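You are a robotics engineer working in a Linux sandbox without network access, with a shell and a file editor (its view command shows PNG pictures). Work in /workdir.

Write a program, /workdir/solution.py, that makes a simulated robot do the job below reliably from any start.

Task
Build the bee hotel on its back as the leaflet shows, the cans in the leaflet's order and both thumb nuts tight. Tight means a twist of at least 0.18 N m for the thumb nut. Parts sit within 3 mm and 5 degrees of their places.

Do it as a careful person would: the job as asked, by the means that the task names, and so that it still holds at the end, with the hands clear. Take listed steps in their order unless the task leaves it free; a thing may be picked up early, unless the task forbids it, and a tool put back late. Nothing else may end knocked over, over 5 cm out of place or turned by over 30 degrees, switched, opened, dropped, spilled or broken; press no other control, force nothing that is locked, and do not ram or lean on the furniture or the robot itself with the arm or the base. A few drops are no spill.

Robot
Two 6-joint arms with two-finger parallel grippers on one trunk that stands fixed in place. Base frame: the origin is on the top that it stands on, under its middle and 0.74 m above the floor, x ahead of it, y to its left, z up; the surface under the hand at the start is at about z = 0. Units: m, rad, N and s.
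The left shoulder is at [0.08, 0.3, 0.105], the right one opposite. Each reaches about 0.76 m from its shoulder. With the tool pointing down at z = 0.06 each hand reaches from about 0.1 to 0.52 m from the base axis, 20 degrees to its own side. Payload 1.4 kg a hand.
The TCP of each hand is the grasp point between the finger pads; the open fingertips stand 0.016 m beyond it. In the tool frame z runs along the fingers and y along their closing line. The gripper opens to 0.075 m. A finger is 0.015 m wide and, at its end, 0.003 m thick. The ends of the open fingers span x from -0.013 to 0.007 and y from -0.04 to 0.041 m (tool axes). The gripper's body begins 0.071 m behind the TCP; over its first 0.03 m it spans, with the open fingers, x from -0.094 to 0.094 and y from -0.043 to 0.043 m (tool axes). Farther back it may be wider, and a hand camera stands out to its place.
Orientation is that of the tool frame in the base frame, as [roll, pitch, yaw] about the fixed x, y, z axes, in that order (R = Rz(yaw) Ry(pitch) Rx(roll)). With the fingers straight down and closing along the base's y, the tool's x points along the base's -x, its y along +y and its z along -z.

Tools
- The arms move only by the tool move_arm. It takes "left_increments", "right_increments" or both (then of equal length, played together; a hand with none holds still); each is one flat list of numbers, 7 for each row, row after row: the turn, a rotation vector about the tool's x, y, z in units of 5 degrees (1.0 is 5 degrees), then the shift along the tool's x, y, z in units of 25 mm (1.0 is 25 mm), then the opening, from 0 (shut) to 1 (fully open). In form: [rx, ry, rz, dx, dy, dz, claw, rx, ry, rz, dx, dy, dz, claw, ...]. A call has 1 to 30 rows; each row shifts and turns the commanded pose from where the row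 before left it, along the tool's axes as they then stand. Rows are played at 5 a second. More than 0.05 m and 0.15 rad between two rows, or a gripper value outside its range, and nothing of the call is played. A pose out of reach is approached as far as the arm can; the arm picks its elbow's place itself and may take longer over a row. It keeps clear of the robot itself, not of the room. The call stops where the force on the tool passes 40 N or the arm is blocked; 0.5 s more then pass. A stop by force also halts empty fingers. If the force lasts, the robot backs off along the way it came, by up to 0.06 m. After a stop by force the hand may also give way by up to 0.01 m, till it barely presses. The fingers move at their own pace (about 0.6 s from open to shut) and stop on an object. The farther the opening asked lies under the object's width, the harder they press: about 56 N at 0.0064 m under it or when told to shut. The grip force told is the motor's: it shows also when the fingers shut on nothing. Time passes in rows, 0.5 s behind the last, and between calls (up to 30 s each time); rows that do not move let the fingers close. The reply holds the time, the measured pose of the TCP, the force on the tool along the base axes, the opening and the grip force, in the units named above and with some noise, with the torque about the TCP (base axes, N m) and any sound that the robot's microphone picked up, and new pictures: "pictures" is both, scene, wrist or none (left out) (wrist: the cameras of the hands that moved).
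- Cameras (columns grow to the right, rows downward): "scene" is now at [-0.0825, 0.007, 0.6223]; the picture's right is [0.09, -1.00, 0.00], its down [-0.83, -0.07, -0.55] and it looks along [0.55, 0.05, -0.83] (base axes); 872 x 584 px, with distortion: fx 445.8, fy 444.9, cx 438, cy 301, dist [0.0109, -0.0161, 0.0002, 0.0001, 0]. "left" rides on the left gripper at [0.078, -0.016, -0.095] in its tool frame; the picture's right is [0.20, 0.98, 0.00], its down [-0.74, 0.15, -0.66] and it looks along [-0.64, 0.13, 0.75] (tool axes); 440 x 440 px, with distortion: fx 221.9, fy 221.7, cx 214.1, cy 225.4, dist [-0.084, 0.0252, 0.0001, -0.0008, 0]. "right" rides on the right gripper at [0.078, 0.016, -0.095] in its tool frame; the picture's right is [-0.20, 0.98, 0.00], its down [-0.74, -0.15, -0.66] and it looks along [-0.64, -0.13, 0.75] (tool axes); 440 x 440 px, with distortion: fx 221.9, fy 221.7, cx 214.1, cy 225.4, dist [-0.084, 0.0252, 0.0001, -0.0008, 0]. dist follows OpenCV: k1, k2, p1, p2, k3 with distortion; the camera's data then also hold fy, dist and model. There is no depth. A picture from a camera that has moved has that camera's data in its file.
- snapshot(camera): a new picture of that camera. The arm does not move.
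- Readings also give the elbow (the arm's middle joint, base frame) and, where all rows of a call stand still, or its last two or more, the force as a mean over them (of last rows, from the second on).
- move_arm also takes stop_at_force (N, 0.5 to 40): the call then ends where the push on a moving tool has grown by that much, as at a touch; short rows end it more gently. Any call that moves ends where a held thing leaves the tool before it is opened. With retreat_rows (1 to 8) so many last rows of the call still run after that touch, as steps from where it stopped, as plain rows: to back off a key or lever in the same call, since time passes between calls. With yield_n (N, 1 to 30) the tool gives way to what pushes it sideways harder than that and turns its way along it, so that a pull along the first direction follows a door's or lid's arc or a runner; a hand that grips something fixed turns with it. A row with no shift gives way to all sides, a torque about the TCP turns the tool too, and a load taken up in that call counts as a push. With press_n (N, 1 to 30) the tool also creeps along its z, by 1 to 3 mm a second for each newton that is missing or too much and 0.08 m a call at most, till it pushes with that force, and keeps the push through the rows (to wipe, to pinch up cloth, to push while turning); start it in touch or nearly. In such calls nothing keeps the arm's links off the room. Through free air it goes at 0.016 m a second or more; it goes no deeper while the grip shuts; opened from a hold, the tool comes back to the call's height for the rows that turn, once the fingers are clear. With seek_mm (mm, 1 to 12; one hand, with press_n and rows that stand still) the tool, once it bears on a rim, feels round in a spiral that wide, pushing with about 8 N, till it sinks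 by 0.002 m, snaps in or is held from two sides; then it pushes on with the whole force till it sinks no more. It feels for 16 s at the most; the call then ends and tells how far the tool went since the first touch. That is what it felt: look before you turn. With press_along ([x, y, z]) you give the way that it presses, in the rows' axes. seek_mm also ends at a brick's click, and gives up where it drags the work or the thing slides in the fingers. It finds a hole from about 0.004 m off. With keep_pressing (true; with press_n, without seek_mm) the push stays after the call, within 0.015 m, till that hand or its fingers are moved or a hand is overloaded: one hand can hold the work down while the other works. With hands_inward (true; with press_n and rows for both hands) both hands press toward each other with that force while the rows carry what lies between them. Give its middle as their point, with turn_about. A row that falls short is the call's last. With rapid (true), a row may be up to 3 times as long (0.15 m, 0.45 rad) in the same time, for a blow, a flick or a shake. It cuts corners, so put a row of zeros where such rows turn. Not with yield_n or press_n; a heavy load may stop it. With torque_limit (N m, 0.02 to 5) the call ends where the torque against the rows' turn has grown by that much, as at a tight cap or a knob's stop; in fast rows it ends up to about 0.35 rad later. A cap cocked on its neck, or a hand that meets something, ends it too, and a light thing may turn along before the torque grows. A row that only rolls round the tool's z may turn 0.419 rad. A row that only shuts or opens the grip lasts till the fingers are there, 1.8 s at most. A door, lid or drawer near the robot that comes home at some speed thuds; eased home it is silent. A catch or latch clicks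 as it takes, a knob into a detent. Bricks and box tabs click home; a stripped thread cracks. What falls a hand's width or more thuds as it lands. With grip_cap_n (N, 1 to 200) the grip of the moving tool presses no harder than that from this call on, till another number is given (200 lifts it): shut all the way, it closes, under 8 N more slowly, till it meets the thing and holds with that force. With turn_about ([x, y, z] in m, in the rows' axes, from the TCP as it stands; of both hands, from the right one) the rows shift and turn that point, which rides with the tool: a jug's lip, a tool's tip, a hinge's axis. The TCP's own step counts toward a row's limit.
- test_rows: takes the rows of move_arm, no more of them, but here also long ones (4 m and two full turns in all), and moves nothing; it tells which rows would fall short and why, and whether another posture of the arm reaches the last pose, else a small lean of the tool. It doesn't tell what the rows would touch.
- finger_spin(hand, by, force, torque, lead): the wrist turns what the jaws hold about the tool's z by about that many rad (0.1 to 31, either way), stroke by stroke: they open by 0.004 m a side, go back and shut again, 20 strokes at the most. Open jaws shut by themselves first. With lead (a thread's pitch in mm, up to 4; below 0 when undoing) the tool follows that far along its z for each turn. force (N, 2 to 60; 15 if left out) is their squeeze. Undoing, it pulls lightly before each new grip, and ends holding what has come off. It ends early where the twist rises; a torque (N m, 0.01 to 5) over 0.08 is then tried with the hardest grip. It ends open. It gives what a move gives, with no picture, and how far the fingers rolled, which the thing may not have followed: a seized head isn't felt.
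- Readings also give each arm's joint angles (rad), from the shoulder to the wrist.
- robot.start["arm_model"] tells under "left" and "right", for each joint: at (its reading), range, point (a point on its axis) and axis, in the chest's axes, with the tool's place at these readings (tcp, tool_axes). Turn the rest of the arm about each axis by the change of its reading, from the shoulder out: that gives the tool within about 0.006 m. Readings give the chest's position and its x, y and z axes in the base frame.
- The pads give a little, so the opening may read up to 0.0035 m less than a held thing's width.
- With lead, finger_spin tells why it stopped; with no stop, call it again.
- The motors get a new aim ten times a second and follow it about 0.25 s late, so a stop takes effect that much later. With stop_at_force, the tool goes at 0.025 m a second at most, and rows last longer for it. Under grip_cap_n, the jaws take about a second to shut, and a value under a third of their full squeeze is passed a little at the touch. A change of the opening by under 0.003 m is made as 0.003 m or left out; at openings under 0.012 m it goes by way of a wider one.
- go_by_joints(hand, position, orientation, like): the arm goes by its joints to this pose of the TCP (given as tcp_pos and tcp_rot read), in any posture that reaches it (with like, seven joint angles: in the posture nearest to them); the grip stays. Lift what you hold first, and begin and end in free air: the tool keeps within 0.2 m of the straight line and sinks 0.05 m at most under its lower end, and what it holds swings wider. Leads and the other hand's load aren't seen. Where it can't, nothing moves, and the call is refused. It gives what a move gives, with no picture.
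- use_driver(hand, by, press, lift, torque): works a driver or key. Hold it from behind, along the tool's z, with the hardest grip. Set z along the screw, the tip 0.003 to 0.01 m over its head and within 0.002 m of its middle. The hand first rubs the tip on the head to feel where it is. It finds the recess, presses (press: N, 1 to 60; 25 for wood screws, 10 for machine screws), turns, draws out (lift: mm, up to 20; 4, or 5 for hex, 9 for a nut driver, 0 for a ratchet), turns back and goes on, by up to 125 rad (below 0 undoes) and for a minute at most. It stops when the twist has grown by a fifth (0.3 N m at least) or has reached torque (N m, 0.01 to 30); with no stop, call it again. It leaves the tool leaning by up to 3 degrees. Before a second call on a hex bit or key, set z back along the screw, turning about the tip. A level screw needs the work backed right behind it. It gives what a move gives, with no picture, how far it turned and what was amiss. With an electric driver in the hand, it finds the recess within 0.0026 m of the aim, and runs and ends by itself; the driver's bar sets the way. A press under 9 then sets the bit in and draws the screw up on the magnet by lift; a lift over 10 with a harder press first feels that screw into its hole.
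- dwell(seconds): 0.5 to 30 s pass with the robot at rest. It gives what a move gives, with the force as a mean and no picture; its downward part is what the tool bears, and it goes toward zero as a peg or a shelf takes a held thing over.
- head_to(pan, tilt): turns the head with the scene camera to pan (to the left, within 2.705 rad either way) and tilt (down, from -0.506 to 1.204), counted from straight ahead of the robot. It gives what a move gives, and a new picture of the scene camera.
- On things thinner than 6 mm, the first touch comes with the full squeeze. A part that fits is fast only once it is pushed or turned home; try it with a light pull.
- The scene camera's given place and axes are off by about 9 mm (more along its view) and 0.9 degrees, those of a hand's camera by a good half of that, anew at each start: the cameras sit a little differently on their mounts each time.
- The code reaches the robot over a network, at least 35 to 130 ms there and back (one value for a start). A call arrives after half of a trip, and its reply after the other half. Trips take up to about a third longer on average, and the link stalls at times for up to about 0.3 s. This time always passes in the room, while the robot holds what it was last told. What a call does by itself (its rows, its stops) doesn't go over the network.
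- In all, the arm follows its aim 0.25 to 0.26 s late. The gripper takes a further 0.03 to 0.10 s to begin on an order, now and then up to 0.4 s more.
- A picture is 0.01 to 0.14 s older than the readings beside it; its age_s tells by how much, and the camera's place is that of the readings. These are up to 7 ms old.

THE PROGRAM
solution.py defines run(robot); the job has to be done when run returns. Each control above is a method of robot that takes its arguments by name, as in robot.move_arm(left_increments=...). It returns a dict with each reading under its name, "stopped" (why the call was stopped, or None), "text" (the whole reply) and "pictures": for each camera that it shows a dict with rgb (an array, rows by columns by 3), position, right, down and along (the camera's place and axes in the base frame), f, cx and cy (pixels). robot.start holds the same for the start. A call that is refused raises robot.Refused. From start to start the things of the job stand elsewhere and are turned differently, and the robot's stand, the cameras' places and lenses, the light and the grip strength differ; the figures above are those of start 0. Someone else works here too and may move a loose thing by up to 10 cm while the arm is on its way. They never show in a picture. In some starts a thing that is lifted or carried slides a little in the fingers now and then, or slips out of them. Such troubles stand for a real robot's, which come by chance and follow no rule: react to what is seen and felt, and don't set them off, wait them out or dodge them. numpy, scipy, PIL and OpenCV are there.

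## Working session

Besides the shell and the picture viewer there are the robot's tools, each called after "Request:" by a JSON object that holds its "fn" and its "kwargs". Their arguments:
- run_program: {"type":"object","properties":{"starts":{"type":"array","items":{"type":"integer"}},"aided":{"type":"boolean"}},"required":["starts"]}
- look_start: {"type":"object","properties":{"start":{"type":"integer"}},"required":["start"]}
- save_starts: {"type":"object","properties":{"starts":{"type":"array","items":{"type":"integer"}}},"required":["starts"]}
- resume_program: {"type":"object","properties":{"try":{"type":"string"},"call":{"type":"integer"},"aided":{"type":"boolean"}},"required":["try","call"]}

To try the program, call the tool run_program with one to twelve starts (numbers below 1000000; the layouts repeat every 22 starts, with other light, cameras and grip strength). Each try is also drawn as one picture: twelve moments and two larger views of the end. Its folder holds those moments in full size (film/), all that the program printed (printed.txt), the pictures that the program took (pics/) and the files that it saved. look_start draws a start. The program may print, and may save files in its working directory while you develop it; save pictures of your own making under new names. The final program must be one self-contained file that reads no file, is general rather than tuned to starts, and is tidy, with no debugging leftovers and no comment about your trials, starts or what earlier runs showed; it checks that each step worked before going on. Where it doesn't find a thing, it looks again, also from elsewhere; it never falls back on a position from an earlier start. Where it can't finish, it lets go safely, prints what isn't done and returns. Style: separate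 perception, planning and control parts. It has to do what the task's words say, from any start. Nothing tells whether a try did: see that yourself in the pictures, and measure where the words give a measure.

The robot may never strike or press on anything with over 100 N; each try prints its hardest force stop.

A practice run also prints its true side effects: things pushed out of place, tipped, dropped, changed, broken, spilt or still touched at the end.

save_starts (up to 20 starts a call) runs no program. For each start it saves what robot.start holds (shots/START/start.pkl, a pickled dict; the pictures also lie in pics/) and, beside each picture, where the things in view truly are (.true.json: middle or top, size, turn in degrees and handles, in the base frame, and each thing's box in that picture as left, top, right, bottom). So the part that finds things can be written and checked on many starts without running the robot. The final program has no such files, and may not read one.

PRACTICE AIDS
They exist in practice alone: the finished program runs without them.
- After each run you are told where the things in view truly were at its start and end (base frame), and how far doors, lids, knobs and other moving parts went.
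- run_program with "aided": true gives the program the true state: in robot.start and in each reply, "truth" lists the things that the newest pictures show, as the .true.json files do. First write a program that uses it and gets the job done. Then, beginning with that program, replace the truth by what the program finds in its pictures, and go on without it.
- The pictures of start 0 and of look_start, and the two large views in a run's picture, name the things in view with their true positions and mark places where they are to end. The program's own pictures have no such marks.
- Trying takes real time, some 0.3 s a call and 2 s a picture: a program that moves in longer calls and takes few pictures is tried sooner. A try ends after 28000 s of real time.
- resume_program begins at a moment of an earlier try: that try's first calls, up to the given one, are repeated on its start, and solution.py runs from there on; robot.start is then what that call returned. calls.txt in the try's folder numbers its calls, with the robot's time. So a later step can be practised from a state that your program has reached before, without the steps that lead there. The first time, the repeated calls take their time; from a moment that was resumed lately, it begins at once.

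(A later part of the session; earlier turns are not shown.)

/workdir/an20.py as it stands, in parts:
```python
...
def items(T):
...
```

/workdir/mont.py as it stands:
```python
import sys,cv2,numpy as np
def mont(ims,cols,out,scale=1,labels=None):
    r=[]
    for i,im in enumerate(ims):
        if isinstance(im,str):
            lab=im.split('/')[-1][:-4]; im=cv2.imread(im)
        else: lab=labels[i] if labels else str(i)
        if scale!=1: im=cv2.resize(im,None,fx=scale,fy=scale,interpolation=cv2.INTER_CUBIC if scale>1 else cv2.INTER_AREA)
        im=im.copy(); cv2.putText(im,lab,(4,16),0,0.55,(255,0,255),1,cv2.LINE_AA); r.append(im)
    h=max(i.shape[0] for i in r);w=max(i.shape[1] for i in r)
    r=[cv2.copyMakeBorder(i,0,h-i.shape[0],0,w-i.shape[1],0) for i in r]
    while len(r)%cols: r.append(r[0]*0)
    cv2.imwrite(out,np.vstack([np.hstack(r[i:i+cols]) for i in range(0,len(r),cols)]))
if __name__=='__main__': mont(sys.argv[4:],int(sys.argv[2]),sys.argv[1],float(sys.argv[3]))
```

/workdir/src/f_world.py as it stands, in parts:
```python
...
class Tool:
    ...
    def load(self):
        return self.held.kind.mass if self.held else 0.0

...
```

```bash
cd /workdir && python3 lg.py 053_start105 0 2000 -s -q | cut -c1-600; echo; python3 lg.py 053_start107 0 2000 -s -q | cut -c1-900
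```

```text
survey ['blue', 'yellow', 'red'] [] 
235 cane left 1.02 B0.2/0.2 D0.9 TTT 
295 cane left 0.93 D-0.0 TFT 
415 red can left 5.99 adopt red can (304.1 496.5 0.0 y0.0 l0.0) merit 0.23 SETBACK the red can has moved 
423 red can left 5.65 D1.2 TT cans 1.38 0.14 1.15 
579 thumb nut right 5.41 on 0.61 0.68 pull 0.42 0.45 TTT 
606 thumb nut left 0.22 on 2.30 0.30 pull 3.48 6.84 B8.4/8.4 on 0.10 0.70 pull 0.62 0.07 TTT 
648 sweep left 12.00 135.00 5.9/00 5.8/00 5.5/00 5.3/00 4.9/00 4.6/00 4.2/00 3.9/00 3.5/00 3.1/00 2.7/00 2.4/00 2.1/00 1.7/00 1.4/00 STOP('stopped in row 20 (left hand): the force on the tool passed its limit) SETBACK the left hand was stopped: stopped in row 20 (left hand): the force on the tool passed its limit at 40 N (the readings are from after the stop); the commanded pose is now the measured one 
768 sweep left 12.00 90.00 1.0/00 0.8/00 0.6/00 26 39 44 40 44 48 done 0.48 0.95 
806 sweep left 24.00 120.00 6.0/00 5.9/00 5.7/00 5.4/00 5.0/00 4.7/00 4.4/00 4.0/00 3.7/00 3.4/00 3.1/00 2.7/00 2.4/00 2.1/00 1.8/00 1.5/00 1.2/00 0.8/00 0.6/00 34 37 40 49 done 0.49 1.17

survey ['blue', 'yellow', 'red'] [] 
50 divider left 0.89 SETBACK the stand has moved 
115 block left 0.93 B-2.6/-0.3 B-1.0/-0.2 B-2.3/-0.8 B-2.9/-1.3 B-2.2/-1.1 B-2.4/0.6 B-3.0/-2.1 SETBACK the block does not go in B-2.9/-0.9 B-2.9/-0.8 B-2.5/-0.5 B-3.6/-2.5 B-0.4/-0.0 B-2.5/-0.3 B-3.8/-0.8 SETBACK the block does not go in SETBACK the block does not go in with this grip D0.9 T adopt block (130.2 -3.4 0.0 y179.7 l0.0) merit 0.09 
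446 cane left 1.31 D-0.1 TFT 
473 cane left 0.93 D-0.2 TFT 
500 cane left 1.38 D0.7 TFT 
591 red can right 5.85 D0.6 TT cans 2.81 1.18 2.30 
666 red can right 6.47 D1.1 TT cans 0.73 1.08 1.67 
738 cork left 0.01 adopt cork (197.6 67.4 0.0 y0.0 l0.0) merit 0.40 SETBACK the cork has moved 
778 log right 5.10 relay D0.7 T 
863 thumb nut right 2.77 on -0.97 0.37 pull -0.94 1.22 TTT 
893 thumb nut right 3.11 relay D0.6 T 
914 thumb nut left 0.11 on -1.18 0.85 pull -0.50 0.46 TTT 
943 sweep left 12.00 135.00 6.0/00 5.8/00 5.6/00 5.2/00 4.9/00 4.6/00 4.2/00 3.9/00 3.5/00 3.1/00 2.8/00 2.4/00 2.0/00 1.7/00 1.3/00 0.9/00 0.6/00 21 32 22 45 39 38 56 done 0.56 0.85 
1083 sweep left 24.00 120.00 5.8/00 5.8/00 5.6/00 5.2/00 4.9/00 4.7/00 4.4/00 4.0/00 3.7/00 3.4/00 3.0/00 2.7/00 2.4/00 2.0/00 1.8/00 1.4/00 1.1/00 0.8/00 0.5/00 26 19 26 23 23 26 37 44 33 49 done 0.49 0.76
```

```bash
cd /workdir && python3 lg.py 053_start107 115 165 -v | cut -c1-170 | head -90; ls runs/053_start107/ov | sort -n | awk -F_ '$1>110 && $1<330' | tr '\n' ' '
```

```text
115 see scene frame 0.77 s0 n288 [-0.00 -0.00 -0.00 | -0.0 -0.0 -0.1] 
115 see scene rack 0.70 s0 n492 [0.01 -0.00 -0.01 | -0.0 -0.1 0.0] 
115 see scene block 0.20 s0 n25 [0.00 0.00 -0.00 | 0.0 0.0 0.0] 
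115 see scene roof 0.91 s0 n177 [-0.01 0.00 0.00 | 0.0 -0.0 0.0] 
115 see scene stand 0.52 s0 n32 [-0.00 0.00 0.00 | -0.0 0.0 -0.0] 
115 see scene stand 0.61 s0 n32 [0.00 0.00 0.74 | -1.8 0.2 0.0] loose 1 
115 see scene red can 0.73 s0 n89 [-0.00 0.02 0.00 | 0.0 -0.0 0.0] 
115 see scene blue can 0.75 s0 n90 [-0.00 0.01 0.00 | 0.1 0.0 0.0] 
115 see scene yellow can 0.50 s0 n31 [-0.00 0.01 0.00 | 0.1 0.2 0.0] 
115 see scene yellow can 0.74 s0 n32 [-0.00 0.00 0.00 | 1.5 2.0 0.0] loose 1 
115 see scene log 0.79 s0 n91 [0.01 0.01 0.00 | -0.0 0.0 0.0] 
115 see scene cork 0.77 s0 n64 [0.00 -0.00 -0.00 | -0.0 0.0 -0.0] 
115 see scene cork 0.69 s0 n64 [-0.01 0.00 0.00 | 0.0 0.0 -0.0] 
115 see scene thumb nut 0.73 s0 n49 [0.00 -0.00 -0.00 | 0.0 -0.0 0.0] 
115 see scene thumb nut 0.78 s0 n45 [0.00 -0.00 0.00 | 0.0 -0.0 0.0] 
115 see scene leaflet 0.66 s2 n107 [-0.14 0.01 -0.13 | -1.1 -0.2 -1.5] 
115 plan block left 0.93 direct 
116 route left 438.77 1 1 
119 see left block 0.07 s0 n221 [0.01 -0.08 0.00 | 0.5 0.2 0.2] 
119 see left block 0.27 s15 n272 [-0.06 -0.46 0.09 | 6.8 14.3 0.7] loose 1 
119 see left block 0.52 s4 n302 [-0.00 0.12 0.09 | -20.7 14.8 0.0] loose 3 
119 see left stand 0.75 s2 n61 [-0.08 0.14 -0.05 | -0.7 -0.7 0.3] 
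119 see left blue can 0.35 s0 n73 [-0.04 -0.02 0.04 | -0.2 -0.2 -0.2] 
119 see left yellow can 0.65 s1 n48 [-0.03 -0.03 0.05 | 0.1 -0.4 -0.3] 
119 pick block left [True] (351.3 411.0 0.3 y4.8 l0.0) pitch 6.00 
120 mv l d [-3.67 -3.09 8.01 -5.51 0.27 -3.19] err [-0.09 0.05 0.04 0.12 -0.01 -0.22] bias [-0.02 -0.06 0.13 -0.06 0.02 -0.03] F [1.8, 0.5, 0.3] 
120 settle 0.96 0.38 
121 see left block 0.61 s1 n220 [0.03 -0.07 0.01 | 0.5 0.2 0.3] 
121 see left block 0.61 s0 n220 [0.01 -0.01 0.02 | 0.4 0.2 0.3] loose 1 
121 see left block 0.61 s0 n220 [-0.00 0.01 0.02 | 0.4 0.2 0.3] loose 3 
121 see left stand 0.78 s0 n41 [-0.02 0.00 0.01 | 0.0 -0.2 -0.0] 
121 see left blue can 0.32 s0 n73 [-0.01 -0.00 0.00 | 0.0 0.0 -0.1] 
121 see left yellow can 0.69 s1 n38 [0.01 -0.01 0.01 | 0.2 0.2 -0.2] 
121 pick block left [True] (351.5 410.7 0.3 y4.7 l0.0) pitch 6.00 
123 mv l d [-0.04 0.34 0.4 -0.52 -0.02 -0.18] err [-0.11 -0.2 -0.08 -0.02 -0.02 0.08] bias [-0.03 -0.07 0.12 -0.06 0.02 -0.02] F [-0.7, -0.2, 0.3] 
123 settle 0.82 -1.32 
124 call move_arm {'left_increments': 2, 'grip_cap_n': 200} {} [0.3, 1.1, 2.5] [0.03, 0.09, 0.01] 0.0557 
124 width 55.70 
126 see left stand 0.78 s1 n40 [-0.05 -0.06 0.01 | 0.5 -0.4 -0.2] 
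126 see left blue can 0.36 s0 n60 [0.03 -0.01 -0.03 | 0.1 0.1 0.3] 
126 see left yellow can 0.63 s0 n33 [-0.02 0.00 0.01 | 0.1 0.0 -0.1] 
126 see left block 0.56 s0 n212 [0.19 -0.15 0.07 | -0.1 0.0 -0.0] 
126 held (0.2 -1.2 63.1 y-90.1 l174.3) 
126 place block (354.1 92.8 9.5 y4.4 l0.1) clear 46.00 
126 route left 597.00 3 20 
129 see left frame 0.70 s3 n192 [0.02 -0.00 0.16 | 0.6 0.9 0.0] 
129 see left rack 0.71 s0 n41 [-0.01 0.00 0.01 | 0.1 -0.1 0.1] 
129 see left roof 0.46 s2 n60 [-0.06 -0.01 0.00 | -0.0 -0.2 0.5] 
129 see left cork 0.66 s2 n52 [-0.01 0.01 0.04 | -0.0 -0.4 0.2] 
129 see left leaflet 0.59 s5 n106 [0.53 0.11 0.25 | 0.6 -2.3 1.8] 
129 see left block 0.54 s2 n212 [-0.07 0.00 0.01 | 0.1 -0.2 -0.2] 
130 mv l d [ 0.25 -0.57 1.18 -1.26 -0.48 -0.07] err [ 0.07 -0.37 -0.14 -0.19 -0.27 -0.01] bias [-0.02 -0.12 0.1 -0.07 -0.01 -0.02] F [1.6, -1.1, -2.4] 
130 settle 2.76 -2.60 
131 mv l d [ 0.11 -0.37 -0.2 -0.19 -0.28 -0.03] err [ 0.09 -0.04 -0.22 -0.02 -0.18 0.04] bias [-0.01 -0.11 0.08 -0.07 -0.02 -0.01] F [0.4, 1.4, -2.8] 
131 settle 1.65 -0.81 
132 mv l d [ 0.09 -0.04 -0.22 -0.02 -0.18 0.12] err [ 0.12 -0.04 -0.25 0.02 -0.18 0.03] bias [-0. -0.11 0.05 -0.07 -0.03 -0.01] F [0.0, 0.1, -2.4] 
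132 settle 1.61 -0.96 
133 mv l d [ 0.12 -0.04 -0.25 0.07 -0.18 0.03] err [ 0.1 -0.04 -0.21 0.03 -0.19 0.01] bias [ 0.01 -0.11 0.03 -0.06 -0.05 -0.01] F [-0.4, -0.3, -1.9] 
133 settle 1.62 -0.96 
134 see left frame 0.69 s3 n196 [-0.06 0.11 -0.11 | -0.7 -0.6 -0.3] 
134 see left rack 0.69 s1 n44 [-0.01 0.01 -0.04 | -0.3 0.1 0.1] 
134 see left roof 0.43 s1 n61 [-0.04 -0.01 0.00 | 0.0 -0.1 0.3] 
134 see left cork 0.69 s2 n45 [-0.01 0.00 0.03 | 0.0 -0.4 0.1] 
134 see left leaflet 0.58 s5 n105 [0.53 0.04 0.19 | 0.6 -2.6 1.8] 
134 see left block 0.56 s1 n210 [-0.03 -0.04 -0.04 | 0.1 -0.1 -0.1] 
135 mv l d [ 0.16 -0.21 1.57 -1.59 -0.3 -0.01] err [-0.02 -0. -0.31 -0.04 -0.18 -0.01] bias [ 0.01 -0.1 0.01 -0.06 -0.06 -0.01] F [1.8, -1.4, -1.2] 
135 settle 1.93 -1.29 
136 mv l d [-0.15 -0.01 -0.37 -0.05 -0.14 0. ] err [ 0.04 -0.16 -0.2 -0.15 -0.22 0.03] bias [ 0.01 -0.11 -0.01 -0.07 -0.07 -0.01] F [-0.5, 0.6, -3.5] 
136 settle 1.40 -1.05 
137 mv l d [-0.15 -0.14 -0.2 -0.15 -0.22 0. ] err [-0.01 -0.05 0.09 -0.14 -0.04 -0. ] bias [ 0.01 -0.11 -0. -0.08 -0.07 -0.01] F [-0.8, 0.4, -3.3] 
137 settle 0.09 0.11 
138 mv l d [-0.01 -0.17 2.12 -2. -0.04 0.03] err [-0.07 0.68 -0.14 0.39 -0.18 0. ] bias [ 0.01 -0.11 -0. -0.08 -0.07 -0.01] F [2.6, -1.1, 1.2] 
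139 see left frame 0.70 s2 n200 [-0.01 0.11 -0.06 | -0.2 -0.3 -0.4] 
139 see left rack 0.72 s1 n36 [0.02 0.00 -0.05 | -0.3 0.1 -0.1] 
139 see left roof 0.44 s1 n64 [-0.04 -0.01 0.00 | 0.0 -0.1 0.2] 
139 see left cork 0.68 s1 n27 [-0.02 0.00 0.02 | 0.1 -0.3 0.0] 
139 see left leaflet 0.58 s5 n103 [0.54 0.00 0.28 | 0.6 -2.4 1.6] 
139 see left block 0.55 s1 n210 [0.02 -0.01 -0.03 | 0.1 -0.1 0.0] 
139 enter 1.86 4.91 
140 mv l d [ 0.11 0.81 1.14 -0.88 -0.22 -0.03] err [-0.13 0.78 1.01 -0.8 -0.13 0.02] bias [ 0.01 -0.11 -0. -0.08 -0.07 -0.01] F [1.8, 1.0, 6.3] 
140 enter 1.58 9.73 
140 blocked -2.60 -0.27 
142 see scene frame 0.64 s0 n175 [0.00 -0.01 -0.01 | -0.0 0.0 -0.0] 
142 see scene rack 0.71 s0 n492 [0.01 -0.00 -0.01 | -0.0 -0.0 0.0] 
142 see scene roof 0.83 s0 n177 [-0.00 -0.00 -0.00 | -0.0 -0.1 0.0] 
142 see scene stand 0.66 s0 n61 [0.00 0.00 0.00 | 0.1 -0.1 -0.0] 
142 see scene red can 0.72 s0 n89 [-0.00 0.02 0.00 | 0.0 -0.0 0.0] 
142 see scene blue can 0.78 s0 n90 [-0.00 0.01 0.00 | 0.1 0.0 0.0] 
142 see scene yellow can 0.52 s0 n23 [-0.00 0.00 -0.00 | 0.0 0.1 0.0] 
114_left.jpg 115_scene.jpg 119_left.jpg 121_left.jpg 126_left.jpg 129_left.jpg 134_left.jpg 139_left.jpg 142_scene.jpg 143_left.jpg 148_left.jpg 150_scene.jpg 151_left.jpg 154_left.jpg 157_scene.jpg 158_left.jpg 161_left.jpg 164_scene.jpg 165_left.jpg 168_left.jpg 171_scene.jpg 172_left.jpg 175_left.jpg 178_scene.jpg 179_left.jpg 182_left.jpg 185_scene.jpg 187_left.jpg 189_left.jpg 193_left.jpg 196_scene.jpg 197_left.jpg 202_left.jpg 205_scene.jpg 206_left.jpg 209_left.jpg 212_scene.jpg 213_left.jpg 216_left.jpg 219_scene.jpg 220_left.jpg 225_left.jpg 227_scene.jpg 228_left.jpg 232_left.jpg 237_left.jpg 240_scene.jpg 241_left.jpg 246_left.jpg 249_scene.jpg 251_left.jpg 254_left.jpg 256_left.jpg 263_left.jpg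 264_scene.jpg 270_right.jpg 272_right.jpg 277_right.jpg 279_right.jpg 283_right.jpg 288_right.jpg 300_right.jpg 301_scene.jpg 304_right.jpg 306_right.jpg 311_right.jpg 313_right.jpg 315_right.jpg 329_right.jpg 
```

```bash
cd /workdir && python3 lg.py 053_start105 750 775 -v | cut -c1-190 | head -60
```

```text
750 mv l d [ 0.06 0.4 -0.67 0.42 0.07 0.18] err [ 0.03 0.13 -0.09 0.19 0.11 0.06] bias [-0.04 -0.05 -0.09 0.07 0.05 0.04] F [-2.9, 0.6, -0.6] 
750 settle 0.41 0.58 
751 call move_arm {'left_increments': 2, 'grip_cap_n': 11} {} [0.1, 0.7, -0.2] [0.02, 0.06, -0.04] 0.0254 
751 width 25.40 
752 nut stroke 1.71 0.00 
754 see left frame 0.56 s0 n115 [-0.05 0.03 -0.01 | -0.1 -0.2 -0.2] 
754 see left frame 0.66 s2 n98 [-0.25 0.25 0.02 | -0.1 -0.9 -0.7] loose 1 
754 see left frame 0.67 s2 n98 [-0.24 0.30 0.01 | -0.2 -0.9 -0.7] loose 3 
754 see left leaflet 0.67 s2 n75 [-0.36 -0.35 -0.54 | 0.4 -0.2 -0.2] 
754 see left roof 0.82 s3 n87 [-0.04 -0.04 -0.02 | 0.2 0.3 0.5] 
754 see left thumb nut 0.69 s0 n49 [-0.02 0.01 0.00 | -0.0 0.1 0.1] 
756 see left frame 0.60 s0 n64 [0.00 -0.08 0.06 | 0.6 0.0 -0.0] 
756 see left frame 0.62 s1 n65 [0.21 0.14 0.21 | 0.5 0.0 -0.2] loose 1 
756 see left frame 0.63 s0 n64 [0.23 0.21 0.21 | 0.5 0.0 -0.1] loose 3 
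756 see left stand 0.85 s1 n74 [-0.02 0.04 0.05 | -0.4 -0.0 -0.2] 
756 see left leaflet 0.73 s3 n73 [0.34 -0.11 -0.19 | 0.7 1.3 -1.9] 
756 see left roof 0.79 s1 n88 [0.02 0.01 0.03 | -0.0 0.1 -0.2] 
756 see left thumb nut 0.77 s1 n48 [0.00 0.04 -0.00 | -0.0 0.2 -0.0] 
757 mv l d [ 0.03 -0.22 0.57 0.04 -0.26 0.12] err [-0.04 -0.07 0.47 -0.32 0.03 -0.01] bias [-0.04 -0.06 0.02 0.03 0.05 0.04] F [1.8, -0.1, 0.4] 
757 settle 0.81 1.59 
758 call move_arm {'left_increments': 2, 'grip_cap_n': 11} {} [2.1, -2.2, 1.1] [0.08, 0.07, 0.0] 0.0251 
758 width 25.10 
759 nut stroke 1.36 0.00 
761 see left frame 0.51 s1 n110 [0.01 0.08 -0.04 | -0.3 0.0 -0.5] 
761 see left frame 0.57 s1 n96 [-0.18 0.22 -0.02 | -0.4 -0.6 -0.9] loose 1 
761 see left frame 0.56 s2 n105 [-0.23 0.28 -0.34 | -0.8 -0.5 -0.9] loose 3 
761 see left leaflet 0.73 s2 n67 [-0.36 -0.45 -0.47 | 0.5 -0.2 0.1] 
761 see left roof 0.83 s3 n90 [-0.03 -0.06 0.01 | 0.1 0.3 0.7] 
761 see left thumb nut 0.71 s0 n49 [-0.02 0.01 0.00 | -0.0 0.1 0.0] 
763 see left frame 0.61 s1 n62 [0.01 0.06 0.02 | -0.5 0.1 0.3] 
763 see left frame 0.64 s0 n63 [0.06 0.01 0.15 | -0.5 0.0 0.2] loose 1 
763 see left frame 0.63 s0 n66 [0.07 -0.03 0.14 | -0.5 0.0 0.2] loose 3 
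763 see left stand 0.83 s0 n74 [0.00 0.02 0.03 | -0.2 -0.0 -0.1] 
763 see left leaflet 0.74 s3 n73 [0.34 -0.13 -0.19 | 0.7 1.1 -1.8] 
763 see left roof 0.80 s1 n89 [0.01 0.01 0.03 | -0.0 0.1 -0.2] 
763 see left thumb nut 0.81 s2 n48 [0.01 0.04 -0.00 | -0.1 0.2 -0.0] 
764 mv l d [-0.03 -0.6 1.08 -0.53 -0.37 0.2 ] err [-0.04 -0.22 0.26 -0.13 -0.01 0. ] bias [-0.04 -0.07 0.04 0.02 0.04 0.04] F [1.8, -0.8, 0.1] 
764 settle 0.26 -0.44 
765 call move_arm {'left_increments': 2, 'grip_cap_n': 11} {} [1.2, -0.3, 0.0] [0.01, 0.01, -0.06] 0.0251 
765 width 25.10 
766 call move_arm {'left_increments': 20} {'stopped': 'stopped in row 20 (left hand): the force on the tool passed its limit at 40 N (the readings are from after the stop); t 
767 call move_arm {'left_increments': 2, 'grip_cap_n': 200} {'stops so far': '1, the hardest at 40 N'} [0.2, 0.2, 0.0] [-0.01, 0.0, 0.01] 0.0363 
767 SETBACK the left hand was stopped: stopped in row 20 (left hand): the force on the tool passed its limit at 40 N (the readings are from after the stop); the commanded pos 
768 call move_arm {'left_increments': 4} {'stops so far': '1, the hardest at 40 N'} [-2.5, 0.6, -0.7] [0.0, -0.03, -0.02] 0.0363 
768 checkpoint 
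768 nut sweep left 12.00 90.00 
769 call move_arm {'left_increments': 2} {'stops so far': '1, the hardest at 40 N'} [-2.7, 1.3, -1.6] [-0.02, -0.02, -0.01] 0.0363 
769 route left 192.07 1 1 
770 call move_arm {'left_increments': 22} {'stops so far': '1, the hardest at 40 N'} [4.3, -1.9, 1.3] [0.04, 0.05, -0.02] 0.0363 
771 see left frame 0.62 s6 n65 [0.02 -0.29 0.02 | 1.4 0.6 1.0] 
771 see left frame 0.63 s1 n65 [-0.05 -0.32 -0.91 | 1.8 0.9 1.1] loose 1 
771 see left frame 0.63 s1 n65 [-0.08 -0.30 -0.92 | 1.8 0.9 1.1] loose 3 
771 see left stand 0.71 s14 n135 [-0.14 0.17 0.16 | -1.2 -0.2 -1.2] 
771 see left leaflet 0.64 s6 n109 [0.59 -0.10 0.10 | 1.5 0.8 -3.2] 
771 see left roof 0.75 s14 n102 [-0.12 -0.05 0.09 | 0.6 -0.3 0.5] 
771 see left thumb nut 0.59 s1 n49 [0.01 0.01 -0.00 | -0.1 -0.2 -0.1] 
771 pick thumb nut left [True, True, True] (471.1 162.4 70.7 y46.4 l1.2) pitch 13.11 
772 call go_by_joints {'hand': 'left', 'position': [0.4720191692553968, 0.1539903284051465, 0.11638658978261271], 'orientation': [-3.0876545447532027, 0.20990203260425844, -2 
772 mv l d [-0.25 -1.54 6.04 -5.65 -0.99 -0.39] err [ 0.09 -0.01 0.31 -0.37 0.18 0.19] bias [-0.03 -0.07 0.06 -0.03 0.06 0.05] F [2.3, -0.9, 0.8] 
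```

```bash
cd /workdir && python3 mont.py tmp/m.png 3 0.55 runs/053_start107/ov/{119_left,121_left,126_left,139_left,256_left,270_right}.jpg; grep -E "^ *766 " runs/053_start105/log.txt | cut -c1-600; python3 - <<'EOF'
import pickle,numpy as np
np.set_printoptions(precision=3,suppress=True,linewidth=200)
R=pickle.load(open('/workdir/runs/053_start105/record.pkl','rb'))
for i in (744,745,751,752,753,758,759,764,765,766):
    n,a,r=R[i]; print(i+1,n,len(a.get('left_increments',[]))//7,r.get('left_contact_force'),r.get('left_torque'),r.get('left_gripper_width'),r.get('left_joint angles'),r.get('left_tcp_pos'))
EOF
grep -h "see left block\|see right block" runs/04[67]*/log.txt runs/053*/log.txt | awk '{print $6}' | sort -n | awk '{a[NR]=$1} END{for(i=1;i<=20;i++) printf "%s ",a[int(NR*i/20)]; print NR}'
```

```text
 766 1018.4   call move_arm {'left_increments': 20} {'stopped': 'stopped in row 20 (left hand): the force on the tool passed its limit at 40 N (the readings are from after the stop); the commanded pose is now the measured one', 'stops so far': '1, the hardest at 40 N', 'stopped in row 20 (left hand)': 'the force on the tool passed its limit at 40 N (the readings are from after the stop); the commanded pose is now the measured one'} [0.7, -0.7, 0.1] [0.0, -0.06, -0.03] 0.0251
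745 move_arm 2 [-1.9, 1.2, -0.4] [0.02, 0.0, 0.01] 0.036 [0.347, 0.656, 0.0, 1.052, 1.347, 1.342, -1.236] [0.4733, 0.1533, 0.0939]
746 snapshot 0 None None None None None
752 move_arm 20 [-1.1, 0.1, 0.6] [0.01, -0.01, 0.03] 0.0254 [0.349, 0.653, 0.0, 1.061, 1.339, 1.344, -1.223] [0.4732, 0.1528, 0.0936]
753 move_arm 2 [-2.5, 1.4, -0.5] [0.0, 0.01, 0.03] 0.0363 [0.349, 0.654, 0.0, 1.059, 1.34, 1.339, -1.232] [0.4732, 0.1523, 0.0936]
754 snapshot 0 None None None None None
759 move_arm 20 [-0.3, 1.1, 1.0] [0.0, 0.07, 0.04] 0.0251 [0.346, 0.648, 0.0, 1.073, 1.33, 1.342, -1.223] [0.4728, 0.1537, 0.0927]
760 move_arm 2 [-1.7, 0.4, -0.4] [0.01, -0.01, 0.04] 0.036 [0.347, 0.656, 0.0, 1.059, 1.339, 1.342, -1.23] [0.4738, 0.1535, 0.0924]
765 move_arm 2 [1.2, -0.3, 0.0] [0.01, 0.01, -0.06] 0.0251 [0.319, 0.639, 0.0, 1.086, 1.3, 1.724, 1.084] [0.4704, 0.1507, 0.0939]
766 move_arm 20 [0.7, -0.7, 0.1] [0.0, -0.06, -0.03] 0.0251 [0.346, 0.651, 0.0, 1.061, 1.306, 1.342, -1.098] [0.4756, 0.151, 0.0942]
767 move_arm 2 [0.2, 0.2, 0.0] [-0.01, 0.0, 0.01] 0.0363 [0.346, 0.651, 0.0, 1.061, 1.306, 1.349, -1.094] [0.4756, 0.1518, 0.0942]
0.42 0.47 0.51 0.54 0.58 0.60 0.65 0.69 0.72 0.75 0.76 0.77 0.79 0.80 0.81 0.82 0.84 0.85 0.87 0.96 964
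```

View /workdir/tmp/m.png

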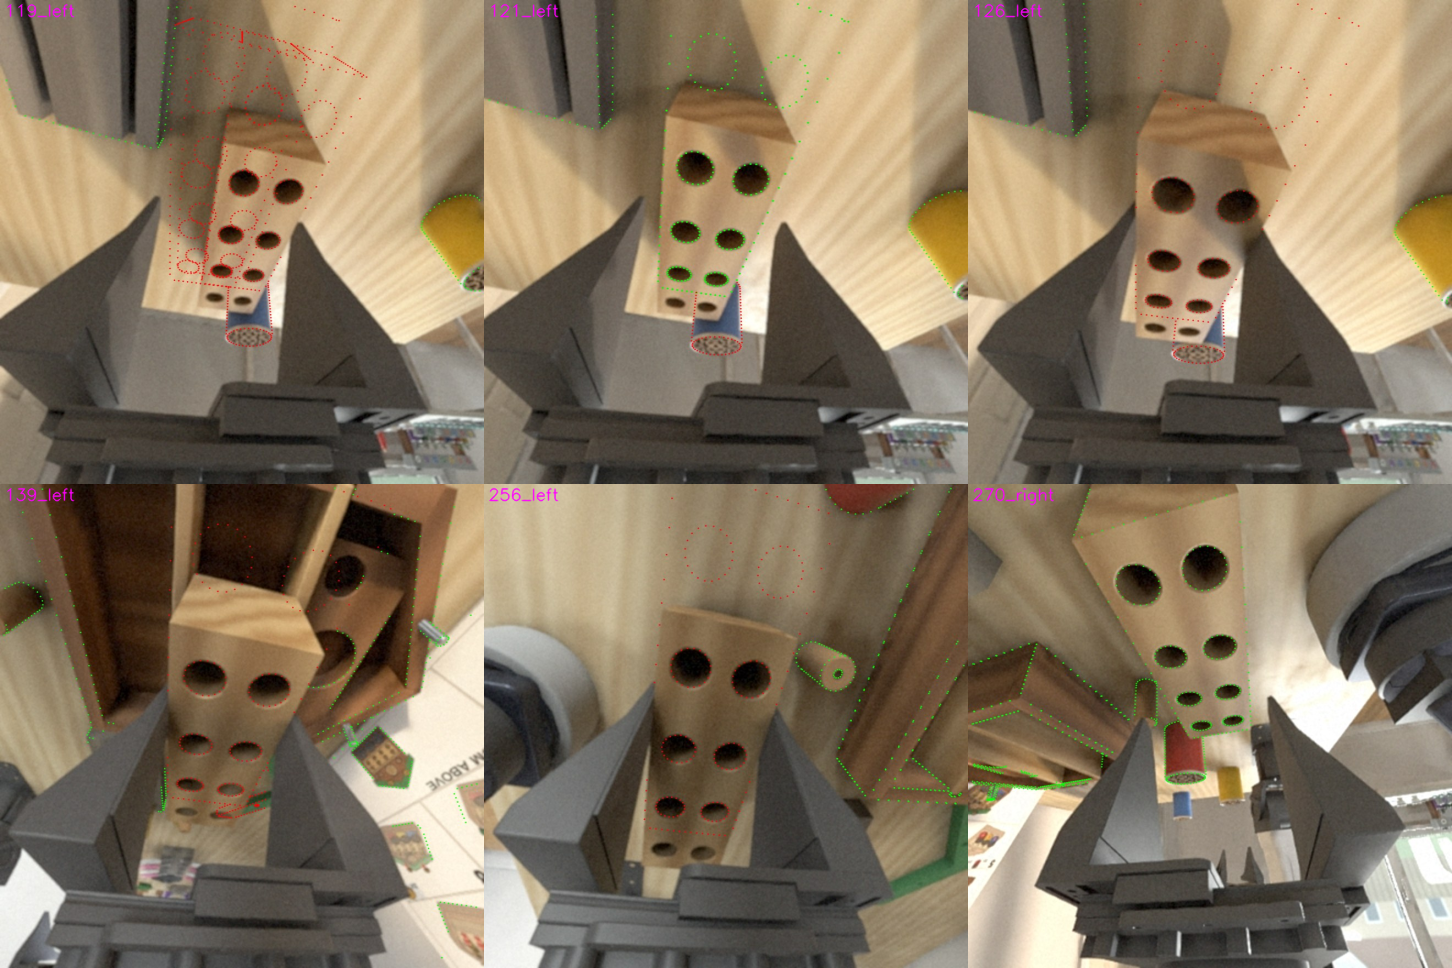

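```bash
cd /workdir && sed -n '795,904p' runs/052_start100/calls.txt | awk '{printf "%s %s %s; ",$1,$2,substr($4,1,6)}'; echo; echo; sed -n '545,610p' runs/052_start101/calls.txt | awk '{printf "%s %s %s; ",$1,$2,substr($4,1,6)}'; echo; ls runs/053_start100/cp | sort -n | head -4 | tr '\n' ' '; python3 lg.py 053_start101 400 800 -s | cut -c1-200; cat src/c_linkage.py | sed -n 1,80p
```

```text
795 837.2 move_a; 796 837.3 snapsh; 797 853.0 move_a; 798 859.6 move_a; 799 859.6 snapsh; 800 860.7 go_by_; 801 860.7 snapsh; 802 861.6 move_a; 803 862.6 go_by_; 804 864.3 move_a; 805 865.7 move_a; 806 865.7 snapsh; 807 873.7 move_a; 808 874.4 move_a; 809 874.5 snapsh; 810 880.3 move_a; 811 880.4 snapsh; 812 881.3 go_by_; 813 881.3 snapsh; 814 882.2 go_by_; 815 882.9 go_by_; 816 883.7 go_by_; 817 884.5 go_by_; 818 885.3 go_by_; 819 886.3 move_a; 820 888.2 move_a; 821 888.3 snapsh; 822 888.5 snapsh; 823 892.6 move_a; 824 899.3 move_a; 825 900.9 move_a; 826 900.9 snapsh; 827 901.9 go_by_; 828 902.7 go_by_; 829 902.7 snapsh; 830 905.4 move_a; 831 906.3 go_by_; 832 907.4 move_a; 833 908.6 move_a; 834 908.6 snapsh; 835 916.2 move_a; 836 917.6 move_a; 837 924.2 move_a; 838 925.0 move_a; 839 932.4 move_a; 840 933.8 move_a; 841 940.5 move_a; 842 941.2 move_a; 843 948.6 move_a; 844 949.8 move_a; 845 956.4 move_a; 846 957.2 move_a; 847 964.7 move_a; 848 965.8 move_a; 849 972.5 move_a; 850 979.9 move_a; 851 981.1 move_a; 852 987.8 move_a; 853 995.2 move_a; 854 996.2 move_a; 855 1002.8 move_a; 856 1010.2 move_a; 857 1011.0 move_a; 858 1017.8 move_a; 859 1025.2 move_a; 860 1026.0 move_a; 861 1032.2 move_a; 862 1039.6 move_a; 863 1040.4 move_a; 864 1046.8 move_a; 865 1054.2 move_a; 866 1060.5 move_a; 867 1067.9 move_a; 868 1068.8 move_a; 869 1075.1 move_a; 870 1082.5 move_a; 871 1083.5 move_a;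 872 1089.8 move_a; 873 1097.2 move_a; 874 1098.0 move_a; 875 1104.3 move_a; 876 1105.1 go_by_; 877 1105.9 go_by_; 878 1106.7 go_by_; 879 1107.4 go_by_; 880 1108.2 go_by_; 881 1109.0 go_by_; 882 1109.8 go_by_; 883 1110.5 go_by_; 884 1111.3 go_by_; 885 1112.1 go_by_; 886 1112.8 go_by_; 887 1113.6 go_by_; 888 1114.4 go_by_; 889 1115.2 go_by_; 890 1116.0 go_by_; 891 1116.7 go_by_; 892 1117.5 go_by_; 893 1118.3 go_by_; 894 1119.0 go_by_; 895 1119.8 go_by_; 896 1120.6 go_by_; 897 1121.3 go_by_; 898 1122.1 go_by_; 899 1122.9 go_by_; 900 1123.7 go_by_; 901 1124.8 move_a; 902 1126.6 move_a; 903 1133.5 move_a; 904 1135.5 move_a; 

545 714.7 move_a; 546 715.7 move_a; 547 715.8 snapsh; 548 719.5 move_a; 549 719.6 snapsh; 550 720.5 go_by_; 551 720.6 snapsh; 552 721.8 move_a; 553 721.9 snapsh; 554 722.8 go_by_; 555 723.6 go_by_; 556 724.4 go_by_; 557 725.2 go_by_; 558 726.0 go_by_; 559 726.8 go_by_; 560 727.5 go_by_; 561 727.6 snapsh; 562 728.5 go_by_; 563 729.3 go_by_; 564 730.1 go_by_; 565 730.9 go_by_; 566 731.6 go_by_; 567 732.6 move_a; 568 734.0 move_a; 569 734.1 snapsh; 570 736.1 move_a; 571 736.1 snapsh; 572 741.8 move_a; 573 741.8 snapsh; 574 742.0 snapsh; 575 743.7 move_a; 576 746.9 move_a; 577 747.0 snapsh; 578 747.9 go_by_; 579 747.9 snapsh; 580 749.1 move_a; 581 749.9 go_by_; 582 750.6 go_by_; 583 751.4 go_by_; 584 752.6 move_a; 585 753.6 move_a; 586 753.7 snapsh; 587 758.9 move_a; 588 759.0 snapsh; 589 759.9 go_by_; 590 760.0 snapsh; 591 760.9 move_a; 592 761.0 snapsh; 593 761.9 go_by_; 594 762.6 go_by_; 595 763.4 go_by_; 596 764.2 go_by_; 597 765.0 go_by_; 598 765.8 go_by_; 599 766.6 go_by_; 600 767.6 move_a; 601 768.8 move_a; 602 768.9 snapsh; 603 769.0 snapsh; 604 774.9 move_a; 605 776.1 move_a; 606 782.7 move_a; 607 785.3 move_a; 608 785.4 snapsh; 609 785.6 snapsh; 610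 785.8 snapsh; 
23.pkl 52.pkl 81.pkl 110.pkl D0.2 TT 
416 yellow can left 4.93 D1.2 TT 
447 red can right 5.48 D1.4 TT cans 1.12 0.68 1.56 
488 cork right 2.24 D-0.4 TT 
517 cork left 1.42 D0.1 TT 
543 log right 2.51 SETBACK the log has moved trace 3 log 0.44/0.83 (140.9 -519.5 -3.0 y88.4 l1.5) log 0.43/0.82 (140.9 -519.6 -2.8 y0.3 l1.1) log 0.43/0.82 (140.9 -519.4 -2.6 y3.0 l1.1) adopt log (140
612 log right 2.89 D-0.6 TT 
640 roof right 1.52 B-0.1/2.9 D0.3 TT 
677 thumb nut right 2.77 on 2.08 1.83 pull 0.11 1.00 TTT 
706 thumb nut right 0.74 on -0.45 0.37 pull 0.83 0.12 TTT 
731 sweep left 24.00 90.00 6.0/00 6.2/00 6.1/00 5.9/00 5.7/00 5.4/00 5.2/00 5.0/00


# ======================================================================================
# The arms' kinematics
# ======================================================================================

JOINTS = [0, 1, 3, 4, 5, 6]     # the readings hold a seventh joint that this arm lacks
LEAST_ELBOW = 0.6               # a straighter arm does not come to rest


class Linkage:
    """One arm as the motors read it: a turning base, three joints in a plane, wrist yaw and roll."""

    def __init__(self, start, hand):
        model, chest = start["arm_model"][hand], np.array(start["chest position"]) * 1000
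        self.home = np.array(model["at"])[JOINTS]
        self.low, self.high = np.array(model["range"])[JOINTS].T
        self.low[2] = max(self.low[2], LEAST_ELBOW)
        self.pivots = np.array(model["point"])[JOINTS] * 1000 + chest
        self.axes = unit(np.array(model["axis"], float)[JOINTS])
        self.skews = np.array([skew(axis) for axis in self.axes])
        self.tool = pose_of(Rotation.from_matrix(np.array(model["tool_axes"]).T).as_matrix(),
                            np.array(model["tcp"]) * 1000 + chest)
        self.base = self.pivots[0] * [1, 1, 0]
        wrist = self.pivots[5] + self.axes[5] * (self.axes[5] @ (self.pivots[4] - self.pivots[5]))
        self.wrist = apply(inverse(self.tool), wrist)
        outward = unit((wrist - self.base) * [1, 1, 0])
        shoulder, elbow, knuckle, wrist = ((point - self.base) @ (outward + 1j * UP)
                                           for point in (*self.pivots[1:4], wrist))
        self.shoulder, self.upper, self.fore = shoulder, abs(elbow - shoulder), abs(knuckle - elbow)
        self.knuckle = (knuckle - wrist) * np.exp(-1j * np.angle(1j * self.tool[:3, 2] @ (outward + 1j * UP)))
        self.signs = np.sign([self.axes[0] @ UP, -1, -1, -1, self.axes[4] @ outward, self.axes[5] @ self.tool[:3, 2]])
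        self.home_bends = self.bends(self.tool)[0]

    def frames(self, joints):
        """How far each of the six links is displaced from its home pose; joints may be stacked."""
        angles = (np.asarray(joints, float) - self.home)[..., None, None]
        rotations = np.eye(3) + np.sin(angles) * self.skews + (1 - np.cos(angles)) * (self.skews @ self.skews)
        frames = np.zeros(rotations.shape[:-2] + (4, 4))
        frames[..., :3, :3], frames[..., 3, 3] = rotations, 1
        frames[..., :3, 3] = self.pivots - (rotations @ self.pivots[..., None])[..., 0]
        for link in range(1, 6):
            frames[..., link, :, :] = frames[..., link - 1, :, :] @ frames[..., link, :, :]
        return frames

    def forward(self, joints):
        return self.frames(joints)[..., 5, :, :] @ self.tool

    def hinges(self, joints):
        """A point on each joint's axis, and that axis."""
        frames = self.frames(joints)
        return ((frames[..., :3, :3] @ self.pivots[..., None])[..., 0] + frames[..., :3, 3],
                (frames[..., :3, :3] @ self.axes[..., None])[..., 0])

    def jacobian(self, joints):
        """The tool's twist for a turn of each joint."""
        tool, (pivots, axes) = self.forward(joints), self.hinges(joints)
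        return np.hstack([axes @ tool[:3, :3], np.cross(axes, tool[:3, 3] - pivots) @ tool[:3, :3]]).T

    def bends(self, tools):
        """The six angles that put the tool at each pose, and whether the arm is long enough."""
        wrist = tools[..., :3, :3] @ self.wrist + tools[..., :3, 3] - self.base
        heading = np.arctan2(wrist[..., 1], wrist[..., 0])
        outward = unit(wrist * [1, 1, 0])
        plane, fingers = outward + 1j * UP, tools[..., :3, 2]
        pitch = np.angle(1j * (fingers * plane).sum(-1))
        yaw = np.arcsin(np.clip((fingers * np.cross(UP, outward)).sum(-1), -1, 1))
        ahead = np.cos(pitch)[..., None] * outward + np.sin(pitch)[..., None] * UP
        roll = np.arctan2((tools[..., :3, 1] * ahead).sum(-1), -(tools[..., :3, 0] * ahead).sum(-1))
        span = (wrist * plane).sum(-1) + self.knuckle * np.exp(1j * pitch) - self.shoulder
        cosine = (self.upper ** 2 + np.abs(span) ** 2 - self.fore ** 2) / (2 * self.upper * np.abs(span))
        upper = np.angle(span) + np.arccos(np.clip(cosine, -1, 1))
        fore = np.angle(span - self.upper * np.exp(1j * upper))
        return np.stack([heading, upper, fore - upper, pitch - fore, yaw, roll], -1), np.abs(cosine) < 1

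    def solve(self, tools):
        """Joints for each pose of the tool, and by how much they stay within their ranges."""
        bends, long_enough = self.bends(tools)
        joints = self.home + self.signs * (bends - self.home_bends)
        return joints, np.where(long_enough, np.minimum(joints - self.low, self.high - joints).min(-1), -1.0)
```

```bash
cd /workdir && cat > solution.py <<'EOF'
def run(robot):
    s=robot.start
    print({k:v for k,v in s.items() if k.startswith('left') or k=='stopped' or 'reach' in k}); print(s.get('text','')[:900])
EOF
```

```text
(no output)
```

Request:
{"fn": "resume_program", "kwargs": {"try": "runs/052_start100", "call": 835}}

```text
start 100: the program ran to its end; ended at 916 s after 0 calls; force stops 2, the hardest at 40 N; side effects: bh shelf0 is still touched; picture: runs/054_start100/film.png
truly, at the start (base frame, m): bee hotel frame middle [0.349, 0.09, 0.039], turned -90.0 degrees; divider board middle [0.423, 0.355, 0.031], turned -95.0 degrees; divider board middle [0.474, 0.35, 0.031], turned -95.0 degrees; cane block middle [0.335, 0.336, 0.031], turned -84.0 degrees; bamboo cane middle [0.258, -0.059, 0.042], turned -87.0 degrees; bamboo cane middle [0.3, -0.057, 0.042], turned -87.0 degrees; bamboo cane middle [0.261, -0.103, 0.042], turned -87.0 degrees; bamboo cane middle [0.303, -0.101, 0.042], turned -87.0 degrees; bamboo cane middle [0.263, -0.147, 0.042], turned -87.0 degrees; bamboo cane middle [0.305, -0.145, 0.042], turned -87.0 degrees; bamboo cane middle [0.265, -0.191, 0.042], turned -87.0 degrees; bamboo cane middle [0.307, -0.189, 0.042], turned -87.0 degrees; nesting can middle [0.132, 0.046, 0.036], turned -75.0 degrees; nesting can middle [0.361, 0.482, 0.036], turned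 -21.0 degrees; nesting can middle [0.133, 0.203, 0.036], turned 13.0 degrees; drilled log middle [0.187, -0.14, 0.027], turned 22.0 degrees
truly, at the end (base frame, m): bee hotel frame middle [0.275, 0.023, 0.043], turned -90.0 degrees; divider board middle [0.124, 0.147, 0.143], turned -125.0 degrees; divider board middle [0.127, -0.073, 0.004], turned 61.0 degrees; cane block middle [0.335, 0.336, 0.031], turned -84.0 degrees; bamboo cane middle [0.221, -0.101, 0.042], turned -79.0 degrees; bamboo cane middle [0.263, -0.1, 0.042], turned -79.0 degrees; bamboo cane middle [0.222, -0.144, 0.042], turned -90.0 degrees; bamboo cane middle [0.264, -0.144, 0.042], turned -90.0 degrees; bamboo cane middle [0.222, -0.188, 0.042], turned -90.0 degrees; bamboo cane middle [0.264, -0.188, 0.042], turned -90.0 degrees; bamboo cane middle [0.221, -0.232, 0.042], turned -90.0 degrees; bamboo cane middle [0.264, -0.232, 0.042], turned -90.0 degrees; nesting can middle [0.361, 0.482, 0.036], turned -21.0 degrees; nesting can middle [0.133, 0.203, 0.036], turned 13.0 degrees; drilled log middle [0.18, -0.141, 0.027], turned 19.0 degrees; drilled cork middle [0.294, -0.284, 0.023], turned -99.0 degrees
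{'stopped': None, 'left_tcp_pos': [0.0862, 0.1079, 0.1751], 'left_tcp_rot': [2.928, -0.126, 1.014], 'left_contact_force': [0.0, -1.8, 0.8], 'left_torque': [0.01, 0.05, 0.03], 'left_gripper_width': 0.007, 'left_gripper_force': 52.4, 'left_joint angles': [1.735, -0.138, 0.0, 1.796, 1.515, 1.815, -0.403], 'left_elbow': [0.0631, 0.316, 0.3669], "left joints allow a turn about the tool's z of": [0.698, -2.094]}
clock: 916.2
left_tcp_pos: [0.0862, 0.1079, 0.1751]
left_tcp_rot: [2.928, -0.126, 1.014]
left_contact_force: [0.0, -1.8, 0.8]
left_torque: [0.01, 0.05, 0.03]
left_gripper_width: 0.007
left_gripper_force: 52.4
left_joint angles: [1.735, -0.138, 0.0, 1.796, 1.515, 1.815, -0.403]
left_elbow: [0.0631, 0.316, 0.3669]
right_tcp_pos: [0.156, -0.5072, 0.1798]
right_tcp_rot: [3.114, 0.007, 1.978]
right_contact_force: [0.6, 0.7, -1.1]
right_torque: [-0.01, 0.01, 0.03]
right_gripper_width: 0.0197
right_gripper_force: 0.1
right_joint angles: [-1.159, 0.014, 0.0, 1.592, 1.529, 1.543, 0.007]
right_elbow: [0.069, -0.3221, 0.3691]
left joints allow a turn about the tool's z of: [0.698, -2.094]
chest position: [0.0001, -0.0001, 0.1052]
chest axes: [[1.0, 0.0, 0.0], [0.0, 1.0, 0.0], [0.0, 0.0, 1.0]]
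head pan, tilt: [0.15, 1.0]
stops so far: 2, the hardest at 40 N
```

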